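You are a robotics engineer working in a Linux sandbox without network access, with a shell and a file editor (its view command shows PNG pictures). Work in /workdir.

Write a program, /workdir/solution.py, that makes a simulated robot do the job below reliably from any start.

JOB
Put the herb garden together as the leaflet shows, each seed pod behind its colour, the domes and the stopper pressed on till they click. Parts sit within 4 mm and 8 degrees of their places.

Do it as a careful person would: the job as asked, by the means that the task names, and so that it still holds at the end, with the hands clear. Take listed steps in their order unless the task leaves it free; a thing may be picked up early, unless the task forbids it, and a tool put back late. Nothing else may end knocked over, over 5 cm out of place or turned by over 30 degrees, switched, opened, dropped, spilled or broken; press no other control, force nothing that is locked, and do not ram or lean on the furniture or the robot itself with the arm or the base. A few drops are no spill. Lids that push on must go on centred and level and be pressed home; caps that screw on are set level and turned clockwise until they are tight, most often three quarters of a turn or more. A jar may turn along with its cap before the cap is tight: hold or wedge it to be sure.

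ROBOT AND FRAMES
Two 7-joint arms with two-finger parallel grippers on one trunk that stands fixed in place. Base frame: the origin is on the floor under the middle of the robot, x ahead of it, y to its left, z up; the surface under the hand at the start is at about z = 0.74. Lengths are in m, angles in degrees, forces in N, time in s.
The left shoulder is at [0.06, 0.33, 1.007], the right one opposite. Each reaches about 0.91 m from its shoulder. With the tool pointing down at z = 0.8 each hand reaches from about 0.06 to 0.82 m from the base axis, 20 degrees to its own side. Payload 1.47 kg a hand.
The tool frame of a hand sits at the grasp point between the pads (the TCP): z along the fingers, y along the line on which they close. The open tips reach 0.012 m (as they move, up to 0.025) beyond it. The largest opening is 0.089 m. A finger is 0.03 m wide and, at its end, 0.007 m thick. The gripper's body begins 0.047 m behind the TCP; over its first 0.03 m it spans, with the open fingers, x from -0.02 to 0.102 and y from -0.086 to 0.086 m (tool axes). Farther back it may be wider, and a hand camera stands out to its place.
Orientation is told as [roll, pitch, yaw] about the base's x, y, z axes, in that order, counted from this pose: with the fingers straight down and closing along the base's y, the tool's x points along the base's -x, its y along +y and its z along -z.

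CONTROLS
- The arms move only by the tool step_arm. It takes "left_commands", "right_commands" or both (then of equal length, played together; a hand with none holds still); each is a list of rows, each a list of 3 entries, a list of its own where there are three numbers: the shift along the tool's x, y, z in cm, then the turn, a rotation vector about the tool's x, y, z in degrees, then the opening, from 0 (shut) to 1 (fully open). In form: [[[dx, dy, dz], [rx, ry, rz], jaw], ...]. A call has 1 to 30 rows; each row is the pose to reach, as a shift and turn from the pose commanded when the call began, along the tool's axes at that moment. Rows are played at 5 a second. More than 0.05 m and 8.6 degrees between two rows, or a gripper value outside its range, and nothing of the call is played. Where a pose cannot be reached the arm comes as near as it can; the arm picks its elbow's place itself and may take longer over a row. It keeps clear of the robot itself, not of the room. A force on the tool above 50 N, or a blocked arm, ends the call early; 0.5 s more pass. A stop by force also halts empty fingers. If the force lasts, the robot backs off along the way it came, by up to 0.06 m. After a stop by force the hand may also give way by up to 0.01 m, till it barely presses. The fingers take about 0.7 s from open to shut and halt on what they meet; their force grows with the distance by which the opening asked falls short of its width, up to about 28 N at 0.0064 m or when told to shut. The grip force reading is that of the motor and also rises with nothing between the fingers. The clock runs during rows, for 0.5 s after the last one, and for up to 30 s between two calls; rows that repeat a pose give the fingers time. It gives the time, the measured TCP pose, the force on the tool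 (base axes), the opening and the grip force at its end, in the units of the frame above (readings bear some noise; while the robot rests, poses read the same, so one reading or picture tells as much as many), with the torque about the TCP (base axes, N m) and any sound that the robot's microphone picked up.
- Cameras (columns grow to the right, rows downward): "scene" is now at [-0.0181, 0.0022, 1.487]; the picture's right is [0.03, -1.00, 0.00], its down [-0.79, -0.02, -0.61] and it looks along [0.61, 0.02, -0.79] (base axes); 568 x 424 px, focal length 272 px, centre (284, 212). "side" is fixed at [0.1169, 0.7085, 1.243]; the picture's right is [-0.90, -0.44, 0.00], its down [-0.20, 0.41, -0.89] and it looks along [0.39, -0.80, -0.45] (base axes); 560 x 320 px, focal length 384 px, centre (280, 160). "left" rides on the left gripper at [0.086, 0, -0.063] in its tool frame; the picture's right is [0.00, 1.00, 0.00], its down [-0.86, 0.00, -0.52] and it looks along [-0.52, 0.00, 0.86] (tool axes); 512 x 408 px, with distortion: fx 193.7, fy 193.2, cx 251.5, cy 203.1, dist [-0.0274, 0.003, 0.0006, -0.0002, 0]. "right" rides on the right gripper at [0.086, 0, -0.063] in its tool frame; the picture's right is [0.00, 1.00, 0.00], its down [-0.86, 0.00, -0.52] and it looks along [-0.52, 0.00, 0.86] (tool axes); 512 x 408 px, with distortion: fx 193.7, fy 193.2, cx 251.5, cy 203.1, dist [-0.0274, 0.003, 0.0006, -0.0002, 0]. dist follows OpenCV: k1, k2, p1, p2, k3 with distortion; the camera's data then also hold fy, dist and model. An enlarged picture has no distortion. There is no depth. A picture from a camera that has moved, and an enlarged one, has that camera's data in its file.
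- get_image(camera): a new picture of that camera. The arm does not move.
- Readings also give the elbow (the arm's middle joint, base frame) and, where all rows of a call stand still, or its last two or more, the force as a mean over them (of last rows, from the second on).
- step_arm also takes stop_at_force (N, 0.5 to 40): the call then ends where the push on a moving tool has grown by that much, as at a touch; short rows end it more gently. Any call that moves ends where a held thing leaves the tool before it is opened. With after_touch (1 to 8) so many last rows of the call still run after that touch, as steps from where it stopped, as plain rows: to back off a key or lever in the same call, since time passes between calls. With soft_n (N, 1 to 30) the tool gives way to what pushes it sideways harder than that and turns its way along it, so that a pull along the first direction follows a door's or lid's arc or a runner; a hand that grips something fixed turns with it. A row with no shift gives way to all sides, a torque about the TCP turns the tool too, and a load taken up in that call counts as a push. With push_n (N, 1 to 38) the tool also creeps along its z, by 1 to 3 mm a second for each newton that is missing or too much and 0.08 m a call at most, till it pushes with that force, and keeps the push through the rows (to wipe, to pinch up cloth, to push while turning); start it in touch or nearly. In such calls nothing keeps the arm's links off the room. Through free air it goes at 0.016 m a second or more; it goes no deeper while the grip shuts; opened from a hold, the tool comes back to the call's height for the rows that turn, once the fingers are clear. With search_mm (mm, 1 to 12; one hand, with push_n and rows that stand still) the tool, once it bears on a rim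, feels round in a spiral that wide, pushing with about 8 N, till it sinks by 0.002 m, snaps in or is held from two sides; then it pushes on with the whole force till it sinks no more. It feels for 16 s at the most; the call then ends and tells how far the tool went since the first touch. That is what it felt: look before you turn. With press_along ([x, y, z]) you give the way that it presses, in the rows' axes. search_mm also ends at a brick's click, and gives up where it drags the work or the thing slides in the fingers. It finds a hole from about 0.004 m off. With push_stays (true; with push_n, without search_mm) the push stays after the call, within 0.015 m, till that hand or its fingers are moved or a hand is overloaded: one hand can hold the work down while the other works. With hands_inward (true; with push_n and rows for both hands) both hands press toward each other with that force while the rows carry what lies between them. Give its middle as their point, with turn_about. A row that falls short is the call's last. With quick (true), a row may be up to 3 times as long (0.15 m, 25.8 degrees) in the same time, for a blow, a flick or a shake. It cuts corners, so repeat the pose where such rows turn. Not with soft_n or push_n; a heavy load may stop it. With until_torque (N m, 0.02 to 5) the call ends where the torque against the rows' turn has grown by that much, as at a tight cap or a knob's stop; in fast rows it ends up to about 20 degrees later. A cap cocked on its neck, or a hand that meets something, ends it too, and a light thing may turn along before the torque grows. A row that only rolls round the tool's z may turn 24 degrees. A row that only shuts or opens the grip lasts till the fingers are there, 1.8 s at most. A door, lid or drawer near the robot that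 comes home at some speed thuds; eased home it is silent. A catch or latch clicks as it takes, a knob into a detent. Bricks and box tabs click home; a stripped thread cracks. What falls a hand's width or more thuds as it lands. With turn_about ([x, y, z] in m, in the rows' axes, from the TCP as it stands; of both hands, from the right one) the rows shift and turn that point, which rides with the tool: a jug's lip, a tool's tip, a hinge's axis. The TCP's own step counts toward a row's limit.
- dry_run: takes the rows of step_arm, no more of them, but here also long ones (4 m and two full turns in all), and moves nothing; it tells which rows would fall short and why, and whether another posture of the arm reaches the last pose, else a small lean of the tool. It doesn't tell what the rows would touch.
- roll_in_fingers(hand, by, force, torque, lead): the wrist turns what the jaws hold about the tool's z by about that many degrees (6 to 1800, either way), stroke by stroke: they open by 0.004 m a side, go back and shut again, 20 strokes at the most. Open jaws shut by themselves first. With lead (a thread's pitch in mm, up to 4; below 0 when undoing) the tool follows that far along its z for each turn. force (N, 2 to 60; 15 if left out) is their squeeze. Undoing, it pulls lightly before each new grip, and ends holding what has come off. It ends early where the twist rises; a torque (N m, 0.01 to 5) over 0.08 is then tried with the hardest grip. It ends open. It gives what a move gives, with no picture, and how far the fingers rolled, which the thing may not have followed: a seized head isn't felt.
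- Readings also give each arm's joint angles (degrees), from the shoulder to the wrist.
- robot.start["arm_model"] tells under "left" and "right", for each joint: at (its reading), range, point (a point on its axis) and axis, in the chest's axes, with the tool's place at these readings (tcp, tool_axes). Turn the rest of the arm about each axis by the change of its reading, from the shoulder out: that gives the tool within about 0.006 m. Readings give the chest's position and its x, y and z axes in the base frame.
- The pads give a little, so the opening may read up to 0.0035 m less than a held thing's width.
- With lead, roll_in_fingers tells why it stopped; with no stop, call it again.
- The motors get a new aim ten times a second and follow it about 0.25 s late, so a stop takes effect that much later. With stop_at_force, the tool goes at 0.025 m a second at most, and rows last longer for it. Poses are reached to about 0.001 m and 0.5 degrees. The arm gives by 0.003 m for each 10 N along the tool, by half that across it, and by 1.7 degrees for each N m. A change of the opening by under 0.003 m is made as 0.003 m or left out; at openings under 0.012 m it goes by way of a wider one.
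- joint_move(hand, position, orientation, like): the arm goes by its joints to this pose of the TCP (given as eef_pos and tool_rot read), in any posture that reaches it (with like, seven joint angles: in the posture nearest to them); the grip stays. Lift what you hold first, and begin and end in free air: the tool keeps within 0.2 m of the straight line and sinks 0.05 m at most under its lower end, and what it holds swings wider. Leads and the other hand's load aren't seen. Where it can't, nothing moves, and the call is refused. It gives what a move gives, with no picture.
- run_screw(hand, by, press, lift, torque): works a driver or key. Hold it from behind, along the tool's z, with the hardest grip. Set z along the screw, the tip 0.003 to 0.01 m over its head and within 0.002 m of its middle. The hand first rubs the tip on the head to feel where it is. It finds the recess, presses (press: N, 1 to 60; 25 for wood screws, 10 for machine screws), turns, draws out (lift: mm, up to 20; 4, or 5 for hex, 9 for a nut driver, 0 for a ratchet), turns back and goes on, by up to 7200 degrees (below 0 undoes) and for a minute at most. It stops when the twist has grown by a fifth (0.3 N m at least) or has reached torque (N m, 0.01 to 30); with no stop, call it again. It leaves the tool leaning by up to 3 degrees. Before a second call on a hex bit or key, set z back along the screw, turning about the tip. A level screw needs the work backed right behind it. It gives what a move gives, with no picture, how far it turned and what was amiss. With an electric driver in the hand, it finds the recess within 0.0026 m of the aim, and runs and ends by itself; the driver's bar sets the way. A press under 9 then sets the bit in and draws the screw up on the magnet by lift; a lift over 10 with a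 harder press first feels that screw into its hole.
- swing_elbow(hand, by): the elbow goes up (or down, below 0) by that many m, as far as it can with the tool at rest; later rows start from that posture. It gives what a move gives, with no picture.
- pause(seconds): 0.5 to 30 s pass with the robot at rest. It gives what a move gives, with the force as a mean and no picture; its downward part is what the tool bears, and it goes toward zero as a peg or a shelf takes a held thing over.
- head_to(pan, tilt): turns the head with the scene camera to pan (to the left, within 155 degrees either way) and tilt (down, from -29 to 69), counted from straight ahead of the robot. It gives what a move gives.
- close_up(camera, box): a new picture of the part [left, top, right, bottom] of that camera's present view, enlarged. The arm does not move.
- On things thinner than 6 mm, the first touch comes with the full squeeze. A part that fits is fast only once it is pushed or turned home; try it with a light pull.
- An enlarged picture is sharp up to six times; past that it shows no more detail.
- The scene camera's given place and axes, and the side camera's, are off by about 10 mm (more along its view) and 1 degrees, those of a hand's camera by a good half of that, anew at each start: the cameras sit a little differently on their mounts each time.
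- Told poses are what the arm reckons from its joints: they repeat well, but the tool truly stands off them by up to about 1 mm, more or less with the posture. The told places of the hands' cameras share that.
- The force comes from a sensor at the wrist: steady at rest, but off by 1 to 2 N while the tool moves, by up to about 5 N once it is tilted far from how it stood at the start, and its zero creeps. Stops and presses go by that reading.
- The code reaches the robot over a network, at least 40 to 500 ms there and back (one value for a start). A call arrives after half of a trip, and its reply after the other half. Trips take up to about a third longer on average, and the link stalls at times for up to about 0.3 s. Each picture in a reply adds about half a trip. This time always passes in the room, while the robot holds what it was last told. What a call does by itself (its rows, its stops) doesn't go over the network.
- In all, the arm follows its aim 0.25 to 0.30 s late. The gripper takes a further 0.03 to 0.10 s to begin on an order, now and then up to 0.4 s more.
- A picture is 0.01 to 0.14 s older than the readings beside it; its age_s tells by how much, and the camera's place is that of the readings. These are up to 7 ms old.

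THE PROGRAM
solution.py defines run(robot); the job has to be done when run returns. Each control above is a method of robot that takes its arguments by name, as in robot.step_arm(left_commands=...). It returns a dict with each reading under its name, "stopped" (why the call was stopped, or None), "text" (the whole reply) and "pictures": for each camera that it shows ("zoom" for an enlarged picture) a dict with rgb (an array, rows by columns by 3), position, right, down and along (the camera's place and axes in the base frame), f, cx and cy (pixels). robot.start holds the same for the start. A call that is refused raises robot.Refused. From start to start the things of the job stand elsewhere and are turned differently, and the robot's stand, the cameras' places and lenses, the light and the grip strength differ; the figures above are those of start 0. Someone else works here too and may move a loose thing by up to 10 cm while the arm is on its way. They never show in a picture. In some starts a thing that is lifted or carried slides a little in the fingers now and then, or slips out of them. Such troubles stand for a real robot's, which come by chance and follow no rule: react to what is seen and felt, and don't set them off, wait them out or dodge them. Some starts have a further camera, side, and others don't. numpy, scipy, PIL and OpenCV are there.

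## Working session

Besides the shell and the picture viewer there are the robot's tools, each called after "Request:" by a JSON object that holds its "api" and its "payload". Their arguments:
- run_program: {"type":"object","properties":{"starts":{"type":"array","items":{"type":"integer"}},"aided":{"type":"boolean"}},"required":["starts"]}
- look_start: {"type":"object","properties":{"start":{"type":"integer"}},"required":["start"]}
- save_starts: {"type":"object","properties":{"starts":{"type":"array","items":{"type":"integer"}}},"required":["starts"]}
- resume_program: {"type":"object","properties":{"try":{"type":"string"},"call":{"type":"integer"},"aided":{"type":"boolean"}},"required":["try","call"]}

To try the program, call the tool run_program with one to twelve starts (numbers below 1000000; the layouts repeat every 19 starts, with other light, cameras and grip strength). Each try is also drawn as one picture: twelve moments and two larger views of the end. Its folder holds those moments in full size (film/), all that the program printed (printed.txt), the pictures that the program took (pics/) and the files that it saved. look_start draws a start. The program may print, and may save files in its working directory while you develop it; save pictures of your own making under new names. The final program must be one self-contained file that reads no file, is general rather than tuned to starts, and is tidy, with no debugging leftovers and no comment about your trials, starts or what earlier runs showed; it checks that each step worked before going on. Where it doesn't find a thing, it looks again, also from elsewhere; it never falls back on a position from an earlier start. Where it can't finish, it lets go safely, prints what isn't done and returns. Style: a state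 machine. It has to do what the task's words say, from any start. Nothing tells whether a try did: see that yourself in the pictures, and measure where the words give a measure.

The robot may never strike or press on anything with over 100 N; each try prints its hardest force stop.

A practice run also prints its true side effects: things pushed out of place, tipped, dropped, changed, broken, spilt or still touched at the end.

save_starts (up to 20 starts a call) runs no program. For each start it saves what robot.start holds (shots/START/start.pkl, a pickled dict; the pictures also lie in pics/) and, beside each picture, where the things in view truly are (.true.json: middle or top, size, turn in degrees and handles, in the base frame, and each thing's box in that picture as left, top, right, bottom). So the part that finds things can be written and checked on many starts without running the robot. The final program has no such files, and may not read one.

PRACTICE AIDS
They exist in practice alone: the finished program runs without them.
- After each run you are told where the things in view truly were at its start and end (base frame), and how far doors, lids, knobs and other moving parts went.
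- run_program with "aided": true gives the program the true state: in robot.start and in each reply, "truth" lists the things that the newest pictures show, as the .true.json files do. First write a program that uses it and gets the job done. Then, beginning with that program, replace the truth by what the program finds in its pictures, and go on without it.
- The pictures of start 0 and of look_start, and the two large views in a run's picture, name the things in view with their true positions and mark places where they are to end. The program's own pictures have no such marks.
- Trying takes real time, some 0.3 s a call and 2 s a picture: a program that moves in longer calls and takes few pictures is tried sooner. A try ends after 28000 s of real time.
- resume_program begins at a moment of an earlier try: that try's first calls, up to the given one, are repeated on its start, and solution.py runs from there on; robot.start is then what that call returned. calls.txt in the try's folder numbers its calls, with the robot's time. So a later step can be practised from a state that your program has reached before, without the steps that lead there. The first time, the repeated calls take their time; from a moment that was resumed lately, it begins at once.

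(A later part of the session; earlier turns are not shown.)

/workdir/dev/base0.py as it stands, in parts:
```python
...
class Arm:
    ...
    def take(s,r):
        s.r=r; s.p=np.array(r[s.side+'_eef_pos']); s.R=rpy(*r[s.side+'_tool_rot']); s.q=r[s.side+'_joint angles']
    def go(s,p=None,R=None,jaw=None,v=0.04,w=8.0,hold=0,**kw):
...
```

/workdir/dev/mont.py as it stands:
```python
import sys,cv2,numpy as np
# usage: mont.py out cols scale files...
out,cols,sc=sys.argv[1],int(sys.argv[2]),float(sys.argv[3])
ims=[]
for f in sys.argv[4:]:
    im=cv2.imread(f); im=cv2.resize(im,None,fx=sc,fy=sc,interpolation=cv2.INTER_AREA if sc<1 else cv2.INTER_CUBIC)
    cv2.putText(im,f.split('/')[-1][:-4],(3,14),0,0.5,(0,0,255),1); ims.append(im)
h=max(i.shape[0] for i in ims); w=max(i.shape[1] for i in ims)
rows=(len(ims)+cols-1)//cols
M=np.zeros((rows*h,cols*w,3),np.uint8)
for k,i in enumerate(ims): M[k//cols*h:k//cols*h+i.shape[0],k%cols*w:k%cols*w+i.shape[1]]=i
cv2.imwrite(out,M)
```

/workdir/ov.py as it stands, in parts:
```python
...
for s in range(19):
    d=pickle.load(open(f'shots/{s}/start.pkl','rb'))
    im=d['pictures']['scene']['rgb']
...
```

Request:
{"api": "run_program", "payload": {"starts": [0], "aided": true}}

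```text
start 0: the program ran to its end; ended at 99 s after 107 calls; force stops 0; side effects: none; picture: runs/004_start0/film.png
truly, at the start (base frame, m): herb garden tank middle [0.582, -0.07, 0.775], turned -90.0 degrees; filter cartridge middle [0.623, 0.33, 0.77], turned -87.0 degrees; grow deck middle [0.519, 0.191, 0.76], turned 3.0 degrees; net basket middle [0.396, 0.317, 0.766], turned -87.0 degrees; basil seed pod middle [0.388, -0.4, 0.772], turned -91.0 degrees; net basket middle [0.472, 0.321, 0.766], turned -87.0 degrees; chive seed pod middle [0.389, -0.275, 0.772], turned -91.0 degrees; net basket middle [0.548, 0.326, 0.766], turned -87.0 degrees; thyme seed pod middle [0.388, -0.337, 0.772], turned -91.0 degrees; lamp post middle [0.509, -0.484, 0.752], turned -91.0 degrees; grow lamp middle [0.54, -0.393, 0.761], turned 179.0 degrees; sprouting dome middle [0.633, -0.275, 0.761], turned -91.0 degrees; sprouting dome middle [0.556, -0.274, 0.761], turned -91.0 degrees; sprouting dome middle [0.466, -0.273, 0.761], turned -91.0 degrees; filler stopper middle [0.457, -0.429, 0.755], turned -91.0 degrees; brown parts tray middle [0.51, -0.372, 0.747], turned -91.0 degrees
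truly, at the end (base frame, m): herb garden tank middle [0.582, -0.07, 0.775], turned -90.0 degrees; filter cartridge middle [0.623, 0.33, 0.77], turned -87.0 degrees; grow deck middle [0.519, 0.191, 0.76], turned 3.0 degrees; net basket middle [0.396, 0.317, 0.766], turned -87.0 degrees; basil seed pod middle [0.388, -0.4, 0.772], turned -91.0 degrees; net basket middle [0.472, 0.321, 0.766], turned -87.0 degrees; chive seed pod middle [0.389, -0.275, 0.772], turned -91.0 degrees; net basket middle [0.548, 0.326, 0.766], turned -87.0 degrees; thyme seed pod middle [0.388, -0.337, 0.772], turned -91.0 degrees; lamp post middle [0.509, -0.484, 0.752], turned -91.0 degrees; grow lamp middle [0.54, -0.393, 0.761], turned 179.0 degrees; sprouting dome middle [0.633, -0.275, 0.761], turned -91.0 degrees; sprouting dome middle [0.556, -0.274, 0.761], turned -91.0 degrees; sprouting dome middle [0.466, -0.273, 0.761], turned -91.0 degrees; filler stopper middle [0.457, -0.429, 0.755], turned -91.0 degrees; brown parts tray middle [0.51, -0.372, 0.747], turned -91.0 degrees
thyme seed pod 0 None [ 0.4278 -0.3384  0.9246] [110.2, -32.9, -99.3, 111.6, -23.4, 95.3, -157.1]
thyme seed pod 1 None [ 0.2893 -0.3368  0.8938] [45.9, -115.6, -51.9, 181.2, -68.6, 97.8, -138.0]
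thyme seed pod 2 None [ 0.318  -0.3702  0.8939] [43.2, -115.8, -65.8, 170.6, -72.3, 95.7, -175.3]
sprouting dome 0 None [ 0.5971 -0.2735  0.9123] [155.0, -70.5, -98.5, 52.2, -53.5, 122.7, -148.3]
sprouting dome 1 None [ 0.4564 -0.2733  0.8808] [87.4, -72.8, -72.8, 152.3, -89.0, 71.7, -114.0]
sprouting dome 2 None [ 0.4988 -0.3247  0.8815] [85.4, -94.2, -76.9, 140.3, -84.8, 77.7, -175.1]
filler stopper 0 None [ 0.4985 -0.4297  0.9066] [116.9, -68.4, -89.3, 88.1, -53.7, 119.2, -150.6]
filler stopper 1 None [ 0.3562 -0.4288  0.876 ] [40.1, -97.9, -71.3, 167.8, -84.5, 80.4, -151.7]
filler stopper 2 None [ 0.3769 -0.4518  0.8764] [49.5, -115.6, -72.9, 158.0, -86.7, 96.4, -175.3]
grow lamp 0 None [ 0.581  -0.3933  0.913 ] [139.5, -74.2, -88.4, 59.6, -63.9, 127.7, -154.2]
grow lamp 1 None [ 0.4392 -0.3928  0.8821] [68.8, -96.5, -72.4, 155.0, -93.1, 85.9, -136.9]
grow lamp 2 None [ 0.4681 -0.4279  0.8816] [71.6, -108.3, -72.8, 143.4, -89.7, 90.8, -175.3]
lamp post 0 None [ 0.5501 -0.4839  0.904 ] [126.6, -74.4, -87.9, 67.4, -66.5, 127.3, -160.8]
lamp post 1 None [ 0.4085 -0.4841  0.8731] [51.6, -100.8, -75.2, 154.5, -91.6, 84.6, -155.2]
lamp post 2 None [ 0.4246 -0.5035  0.8728] [56.3, -109.7, -74.4, 146.7, -90.3, 91.2, -175.1]
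```

```bash
cd /workdir; ls runs/004_start0 | tr '\n' ' '; python3 - <<'E'
import cv2,numpy as np
ims=[cv2.imread(f'runs/004_start0/leaf{i}.png')[::-1,::-1] for i in range(9)]
print([i.shape for i in ims])
ims=[cv2.resize(i,(512,408)) for i in ims]
cv2.imwrite('pics/m.png',np.vstack([np.hstack(ims[k:k+3]) for k in (0,3,6)]))
E
cd runs/004_start0; python3 ../../dev/mont.py ../../pics/m2.png 3 1 tank0.png sock0.png ring0.png tank1.png sock1.png ring1.png tank3.png sock3.png ring3.png
```

```text
S.pkl bask0.png bask1.png calls.txt deck0.png deck1.png deck2.png deckA0.png deckA1.png deckA2.png deckB0.png deckB1.png deckB2.png dome0.png dome1.png dome2.png film film.png filt0.png filt1.png lamp0.png lamp1.png lamp2.png lamps0.png lamps1.png lamps2.png leaf0.png leaf1.png leaf2.png leaf3.png leaf4.png leaf5.png leaf6.png leaf7.png leaf8.png pics pod0.png pod1.png pod2.png post0.png post1.png post2.png printed.txt ring0.png ring1.png ring2.png ring3.png sock0.png sock1.png sock2.png sock3.png solution.py stop0.png stop1.png stop2.png tank0.png tank1.png tank2.png tank3.png [(410, 512, 3), (410, 512, 3), (410, 512, 3), (410, 512, 3), (410, 512, 3), (410, 512, 3), (410, 512, 3), (410, 512, 3), (410, 512, 3)]
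```

View /workdir/pics/m.png

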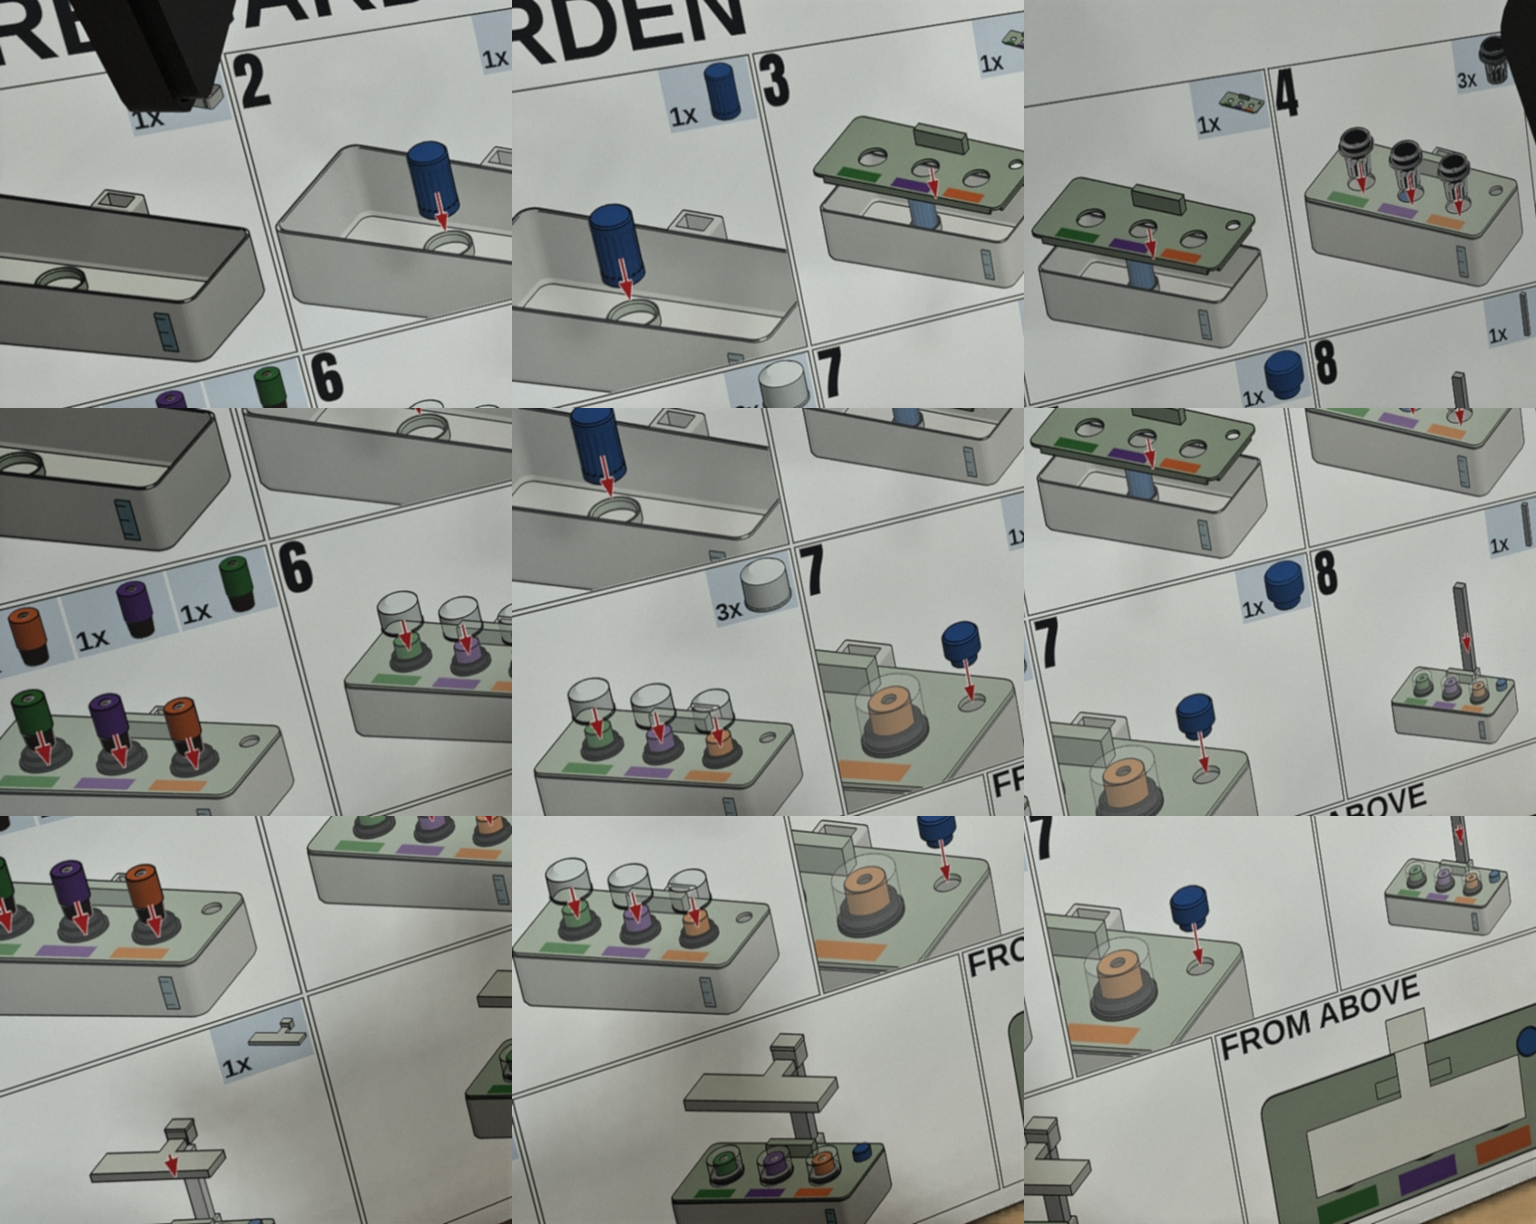

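View /workdir/pics/m2.png

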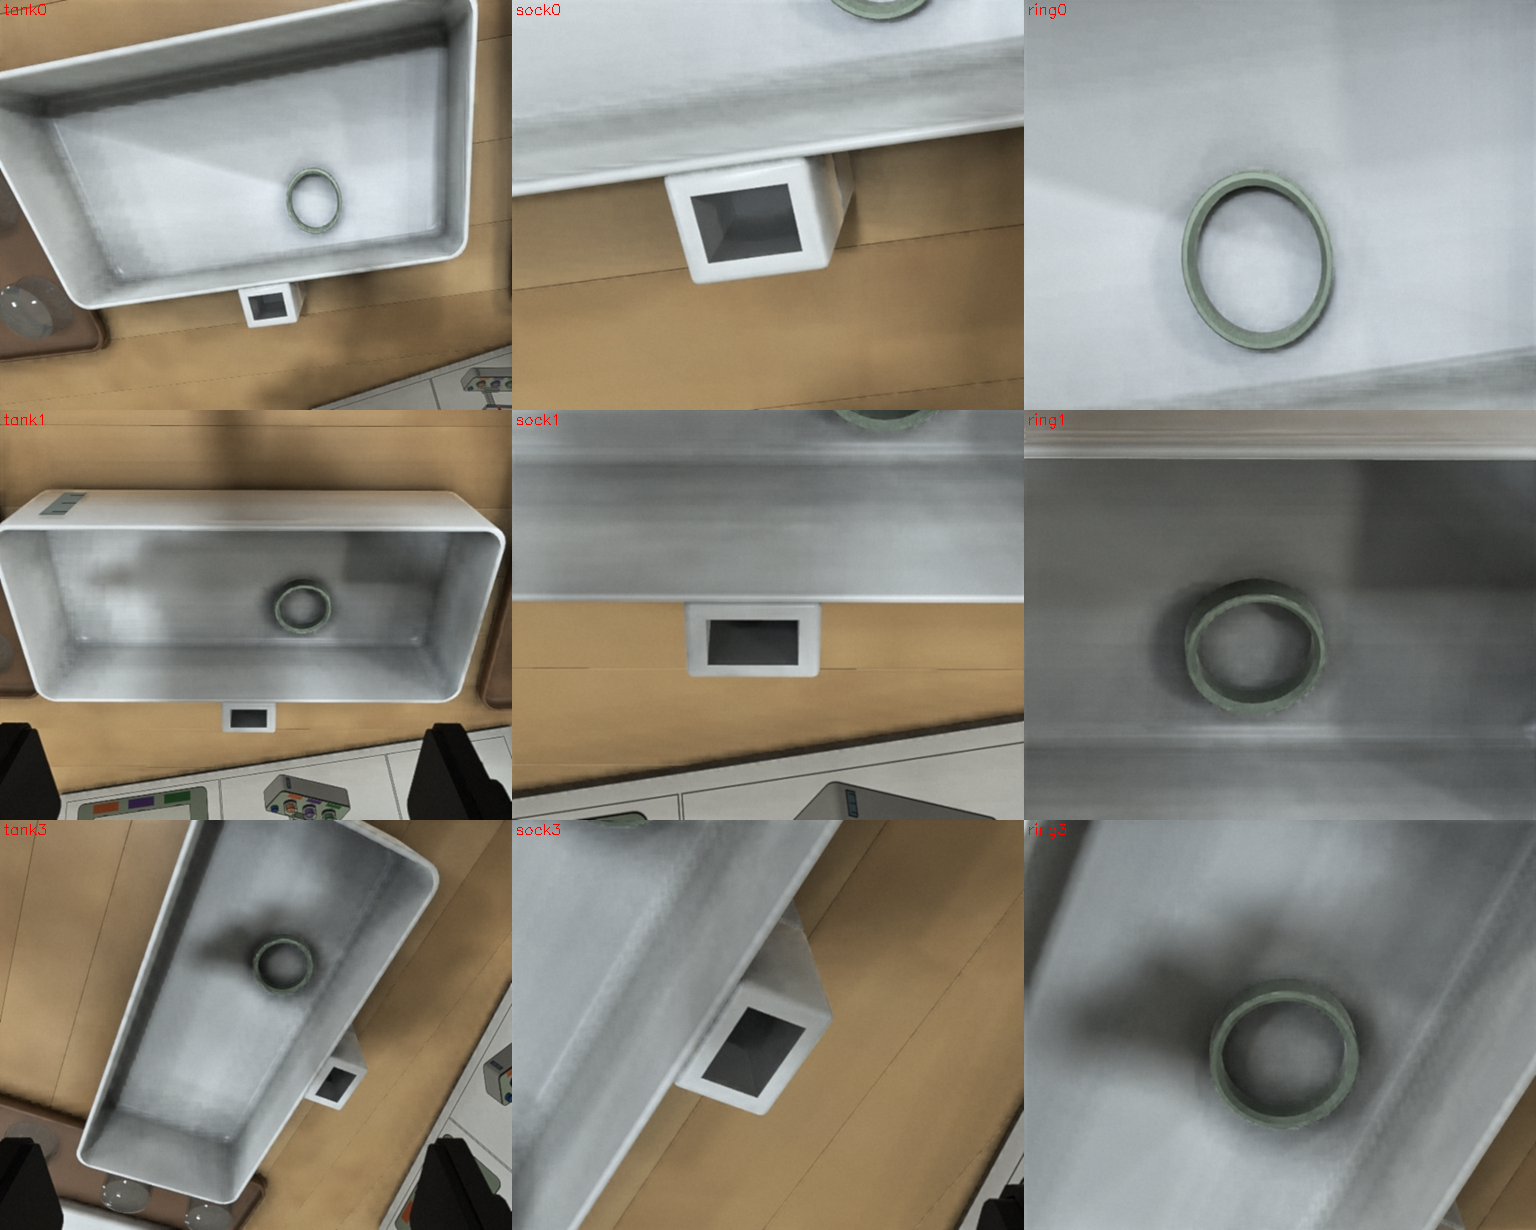

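```bash
cd /workdir/runs/004_start0; python3 ../../dev/mont.py ../../pics/m.png 3 1 deck1.png deckA1.png deckB1.png deck2.png deckA2.png deckB2.png bask0.png bask1.png filt1.png;  python3 ../../dev/mont.py ../../pics/m2.png 3 1 pod0.png pod1.png stop1.png dome0.png dome1.png post1.png lamp0.png lamps1.png lamps2.png
```

```text
(no output)
```

View /workdir/pics/m.png

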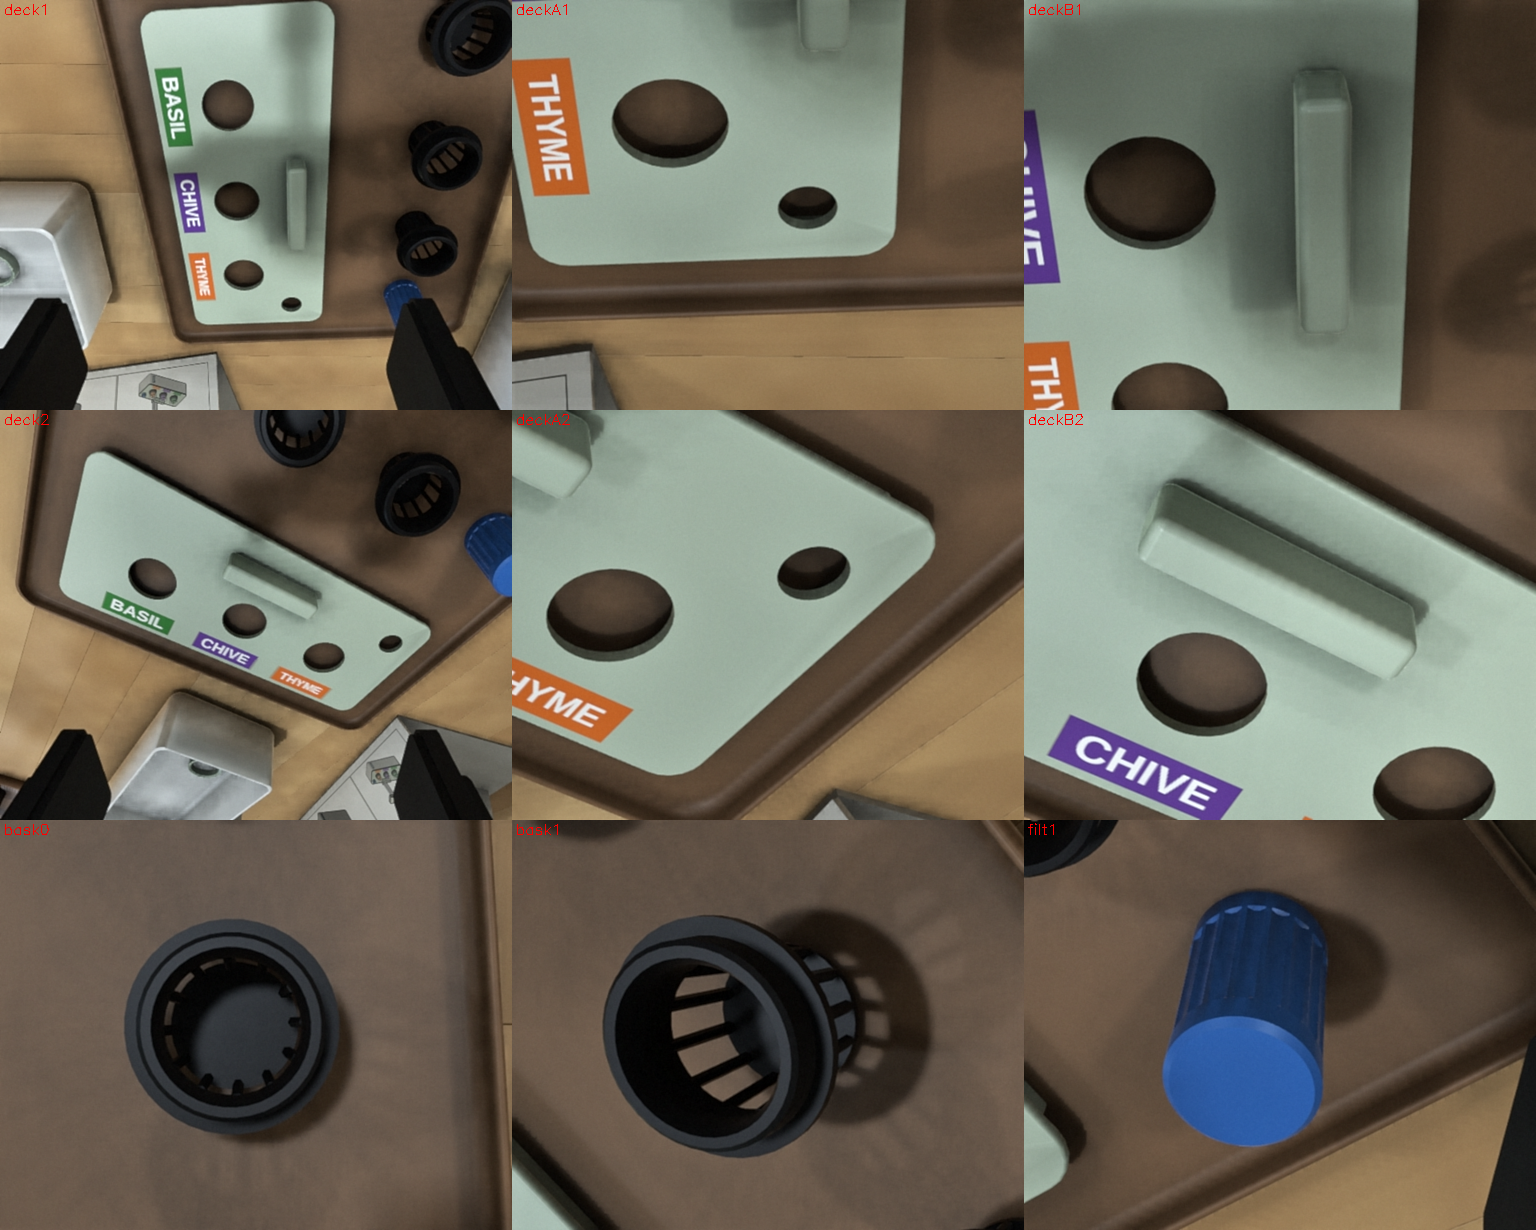

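View /workdir/pics/m2.png

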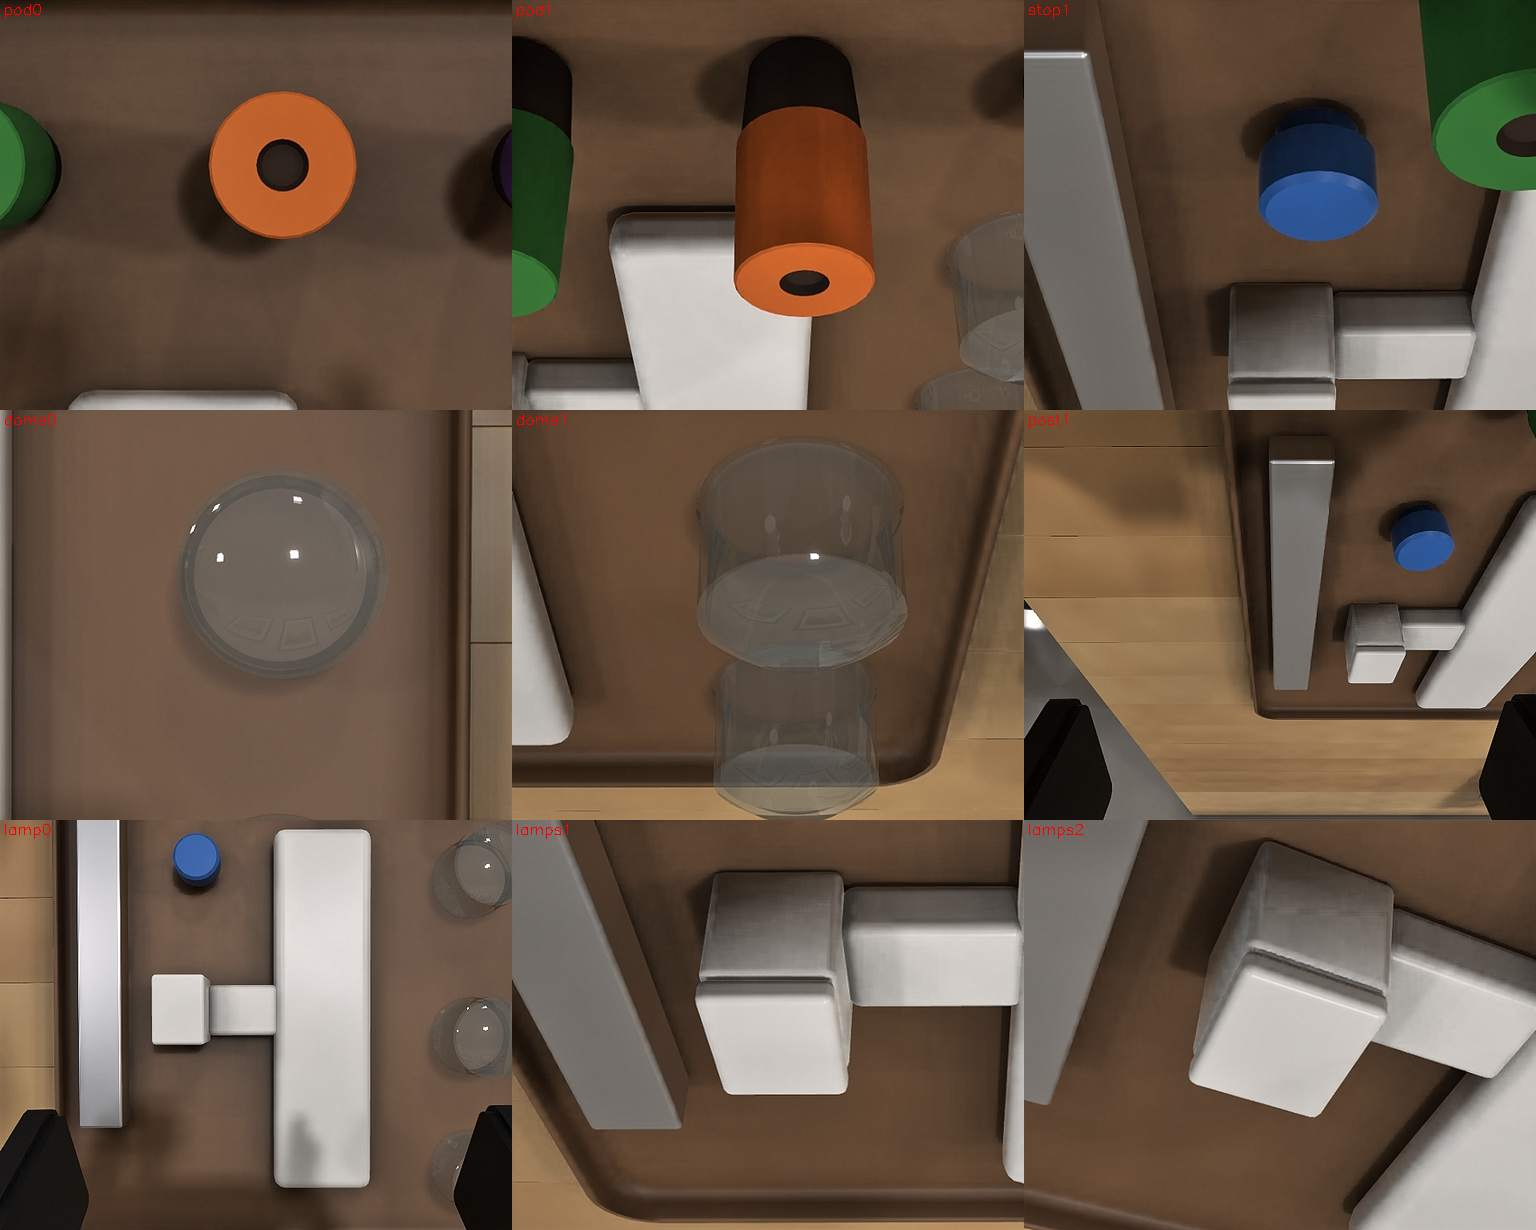

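```bash
cd /workdir
cat > dev/p1_geom.py <<'E'
import math

import cv2
import numpy as np
from scipy import ndimage
from scipy.spatial.transform import Rotation

# ----------------------------------------------------------------------------------------------
# Geometry.  Poses are 4 x 4 matrices; lengths are in metres and angles in degrees.
# ----------------------------------------------------------------------------------------------

MM = 0.001
UP = np.array([0.0, 0.0, 1.0])


def pose(position=(0, 0, 0), axes=None):
    matrix = np.eye(4)
    matrix[:3, 3] = position
    if axes is not None:
        matrix[:3, :3] = axes
    return matrix


def turn(vector):
    """Rotation matrix of a rotation vector in degrees."""
    return Rotation.from_rotvec(np.asarray(vector, float), degrees=True).as_matrix()


def turn_vector(axes):
    return Rotation.from_matrix(axes).as_rotvec(degrees=True)


def flat_pose(x, y, z, yaw=0.0):
    return pose((x, y, z), turn((0, 0, yaw)))


def inverse(matrix):
    axes = matrix[:3, :3].T
    return pose(-axes @ matrix[:3, 3], axes)


def shifted(matrix, offset):
    return pose(matrix[:3, 3] + offset, matrix[:3, :3])


def raised(matrix, height):
    return shifted(matrix, height * UP)


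def apply(matrix, points):
    return np.asarray(points) @ matrix[:3, :3].T + matrix[:3, 3]


def length(vectors):
    return np.linalg.norm(vectors, axis=-1)


def unit(vectors):
    return vectors / (length(vectors)[..., None] + 1e-12)


def wrap(angle):
    return (angle + 180.0) % 360.0 - 180.0


def bearing(vector):
    return math.degrees(math.atan2(vector[1], vector[0]))


def angle_between(a, b):
    return math.degrees(math.acos(np.clip(unit(a) @ unit(b), -1, 1)))


def tool_axes(heading, lean=0.0):
    """Tool pointing down with its camera toward `heading`, the fingers swung that way by `lean`."""
    return turn((0, 0, heading)) @ turn((0, -lean, 0)) @ np.diag([1.0, -1.0, -1.0])


E
cat > dev/kin.py <<'E'
class Kinematics:
    """Forward and inverse kinematics of one arm, for many poses at once."""

    def __init__(self, model, chest):
        self.zero = np.array(model["at"])
        self.low, self.high = np.array(model["range"]).T
        self.points = apply(chest, model["point"])
        self.axes = unit(np.array(model["axis"]) @ chest[:3, :3].T)
        tool = Rotation.from_matrix(np.array(model["tool_axes"]).T).as_matrix()
        self.tool = chest @ pose(model["tcp"], tool)
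        self.shoulder = self.points[0]

    def forward(self, joints):
        """Tool poses, and the points and axes of the joints, for rows of joint angles."""
        count = len(joints)
        axes, shift = np.tile(np.eye(3), (count, 1, 1)), np.zeros((count, 3))
        points, directions = [], []
        for point, axis, angles in zip(self.points, self.axes, (joints - self.zero).T):
            points.append(axes @ point + shift)
            directions.append(axes @ axis)
            axes = axes @ turn(angles[:, None] * axis)
            shift = points[-1] - axes @ point
        tools = np.tile(np.eye(4), (count, 1, 1))
        tools[:, :3, :3], tools[:, :3, 3] = axes, shift
        return tools @ self.tool, np.stack(points, 1), np.stack(directions, 1)
E
cat dev/p1_geom.py dev/kin.py > dev/t.py; cat >> dev/t.py <<'E'
import pickle
np.set_printoptions(precision=4,suppress=True,linewidth=150)
d=pickle.load(open('shots/0/start.pkl','rb'))
for side in ('left','right'):
    K=Kinematics(d['arm_model'][side],pose(d['chest position'],np.array(d['chest axes']).T))
    T,P,A=K.forward(np.array([[0,0,0,0,0,0,0.],[0,0,0,90,0,90,0],[30,0,0,90,0,90,0],[0,0,0,90,0,90,30],[0,20,0,90,0,90,0]]))
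    print(side);print(P[0]);print(A[0]); print(T[1:,:3])
E
python3 dev/t.py
```

```text
left
[[ 0.0601  0.3301  1.0072]
 [ 0.0601  0.3301  1.0072]
 [ 0.0602  0.3301  1.3001]
 [ 0.1127  0.33    1.3001]
 [ 0.0352  0.3301  1.6426]
 [ 0.0352  0.3301  1.6426]
 [-0.0408  0.3301  1.7396]]
[[ 0.      0.     -1.    ]
 [ 0.0005  1.      0.    ]
 [-0.0001 -0.     -1.    ]
 [ 0.0004  1.      0.    ]
 [-0.0002 -0.     -1.    ]
 [ 0.0004  1.     -0.    ]
 [-0.0001 -0.0001 -1.    ]]
[[[ 1.     -0.0005 -0.0001  0.5311]
  [-0.0005 -1.      0.0001  0.3299]
  [-0.0001 -0.0001 -1.      1.1308]]

 [[ 0.8658 -0.5004 -0.0001  0.4679]
  [-0.5004 -0.8658  0.0002  0.0944]
  [-0.0001 -0.0001 -1.      1.1308]]

 [[ 0.8663  0.4996 -0.0001  0.5311]
  [ 0.4996 -0.8663  0.0001  0.3299]
  [-0.0001 -0.0002 -1.      1.1308]]

 [[ 0.9396 -0.0005 -0.3422  0.545 ]
  [-0.0005 -1.      0.0003  0.3299]
  [-0.3422 -0.0001 -0.9396  0.9623]]]
right
[[ 0.0599 -0.3299  1.0072]
 [ 0.0599 -0.3299  1.0072]
 [ 0.0599 -0.3299  1.3002]
 [ 0.1124 -0.3299  1.3001]
 [ 0.0349 -0.3299  1.6426]
 [ 0.0349 -0.3299  1.6426]
 [-0.0412 -0.3298  1.7395]]
[[ 0.      0.      1.    ]
 [ 0.0005  1.      0.    ]
 [ 0.     -0.      1.    ]
 [ 0.0004  1.     -0.    ]
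 [ 0.      0.      1.    ]
 [ 0.0005  1.     -0.    ]
 [ 0.0001  0.0001  1.    ]]
[[[ 1.     -0.0004 -0.0001  0.5309]
  [-0.0004 -1.     -0.0001 -0.33  ]
  [-0.0001  0.0001 -1.      1.1309]]

 [[ 0.8662  0.4997 -0.      0.4678]
  [ 0.4997 -0.8662 -0.0001 -0.0945]
  [-0.0001  0.0001 -1.      1.1309]]

 [[ 0.8658 -0.5003 -0.0001  0.5309]
  [-0.5003 -0.8658 -0.0001 -0.3301]
  [-0.      0.0001 -1.      1.1309]]

 [[ 0.9397 -0.0004 -0.3421  0.5448]
  [-0.0003 -1.      0.0001 -0.33  ]
  [-0.3421  0.     -0.9397  0.9624]]]
```

```bash
cd /workdir; cat dev/p1_geom.py > dev/t.py; cat >> dev/t.py <<'E'
import pickle
np.set_printoptions(precision=5,suppress=True,linewidth=150)
A=[]
for s in range(19):
    d=pickle.load(open(f'shots/{s}/start.pkl','rb'))
    for side in ('left','right'):
        T=pose(d[side+'_eef_pos'],Rotation.from_euler('xyz',d[side+'_tool_rot'],degrees=True).as_matrix()@np.diag([-1,1,-1.]))
        p=d['pictures'][side]; C=pose(p['position'],np.array([p['right'],p['down'],p['along']]).T)
        A.append(inverse(T)@C)
A=np.array(A); print(A.mean(0)); print(A.std(0))
S=pickle.load(open('runs/004_start0/S.pkl','rb'))
for k in ('tank1','sock1','ring1','deck1','pod0'): print(k,S[k]['box'],S[k]['f'],S[k]['cx'],S[k]['cy'],S[k]['rgb'].shape,S[k]['rgb'].dtype,[x for x in S[k]])
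def bp(k,uv,z):
    p=S[k]; R=np.array([p['right'],p['down'],p['along']]).T
    d=R@np.array([(uv[0]-p['cx'])/p['f'],(uv[1]-p['cy'])/p['f'],1]); return p['position']+d*(z-p['position'][2])/d[2]
import cv2
def ortho(k,c,z,half,res=4000,yaw=0):
    p=S[k]; R=np.array([p['right'],p['down'],p['along']]).T
    xs=np.arange(-half[0],half[0],1/res); ys=np.arange(half[1],-half[1],-1/res)
    X,Y=np.meshgrid(xs,ys); P=apply(flat_pose(c[0],c[1],z,yaw),np.stack([X,Y,0*X],-1))
    V=(P-p['position'])@R
    im=cv2.remap(p['rgb'],(V[...,0]/V[...,2]*p['f']+p['cx']).astype('f4'),(V[...,1]/V[...,2]*p['f']+p['cy']).astype('f4'),cv2.INTER_CUBIC)
    for x in np.arange(-0.14,0.141,0.01):
        u=int(round((x+half[0])*res)); cv2.line(im,(u,0),(u,6),(255,0,0),1); cv2.putText(im,str(int(round(x*100))),(u-6,18),0,0.35,(255,255,0))
        v=int(round((half[1]-x)*res)); cv2.line(im,(0,v),(6,v),(255,0,0),1); cv2.putText(im,str(int(round(x*100))),(8,v+4),0,0.35,(255,255,0))
    return im
cv2.imwrite('pics/m.png',np.vstack([ortho('deck1',(0.519,0.191),0.756,(0.15,0.075),yaw=3),ortho('tank1',(0.582-0.0145,-0.07),0.81,(0.15,0.1),yaw=-90)])[...,::-1])
E
python3 dev/t.py
```

```text
[[ 0.      -0.85593 -0.51709  0.0862 ]
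 [ 1.      -0.00006  0.00009 -0.00006]
 [-0.0001  -0.51709  0.85593 -0.06384]
 [ 0.       0.       0.       1.     ]]
[[0.00089 0.00053 0.00088 0.00043]
 [0.      0.00077 0.001   0.0004 ]
 [0.0009  0.00088 0.00053 0.00019]
 [0.      0.      0.      0.     ]]
tank1 [146, 119, 356, 287] 465.0 257.0 205.3 (410, 512, 3) uint8 ['position', 'right', 'down', 'along', 'f', 'cx', 'cy', 'age_s', 'rgb', 'p', 'R', 'box', 'side']
sock1 [208, 207, 293, 275] 1159.2 261.9 -23.7 (410, 512, 3) uint8 ['position', 'right', 'down', 'along', 'f', 'cx', 'cy', 'age_s', 'rgb', 'p', 'R', 'box', 'side']
ring1 [232, 160, 317, 228] 1157.7 117.7 259.7 (410, 512, 3) uint8 ['position', 'right', 'down', 'along', 'f', 'cx', 'cy', 'age_s', 'rgb', 'p', 'R', 'box', 'side']
deck1 [130, 106, 372, 300] 401.0 256.8 205.3 (410, 512, 3) uint8 ['position', 'right', 'down', 'along', 'f', 'cx', 'cy', 'age_s', 'rgb', 'p', 'R', 'box', 'side']
pod0 [210, 169, 295, 237] 1162.2 249.8 205.5 (410, 512, 3) uint8 ['position', 'right', 'down', 'along', 'f', 'cx', 'cy', 'age_s', 'rgb', 'p', 'R', 'box', 'side']
```

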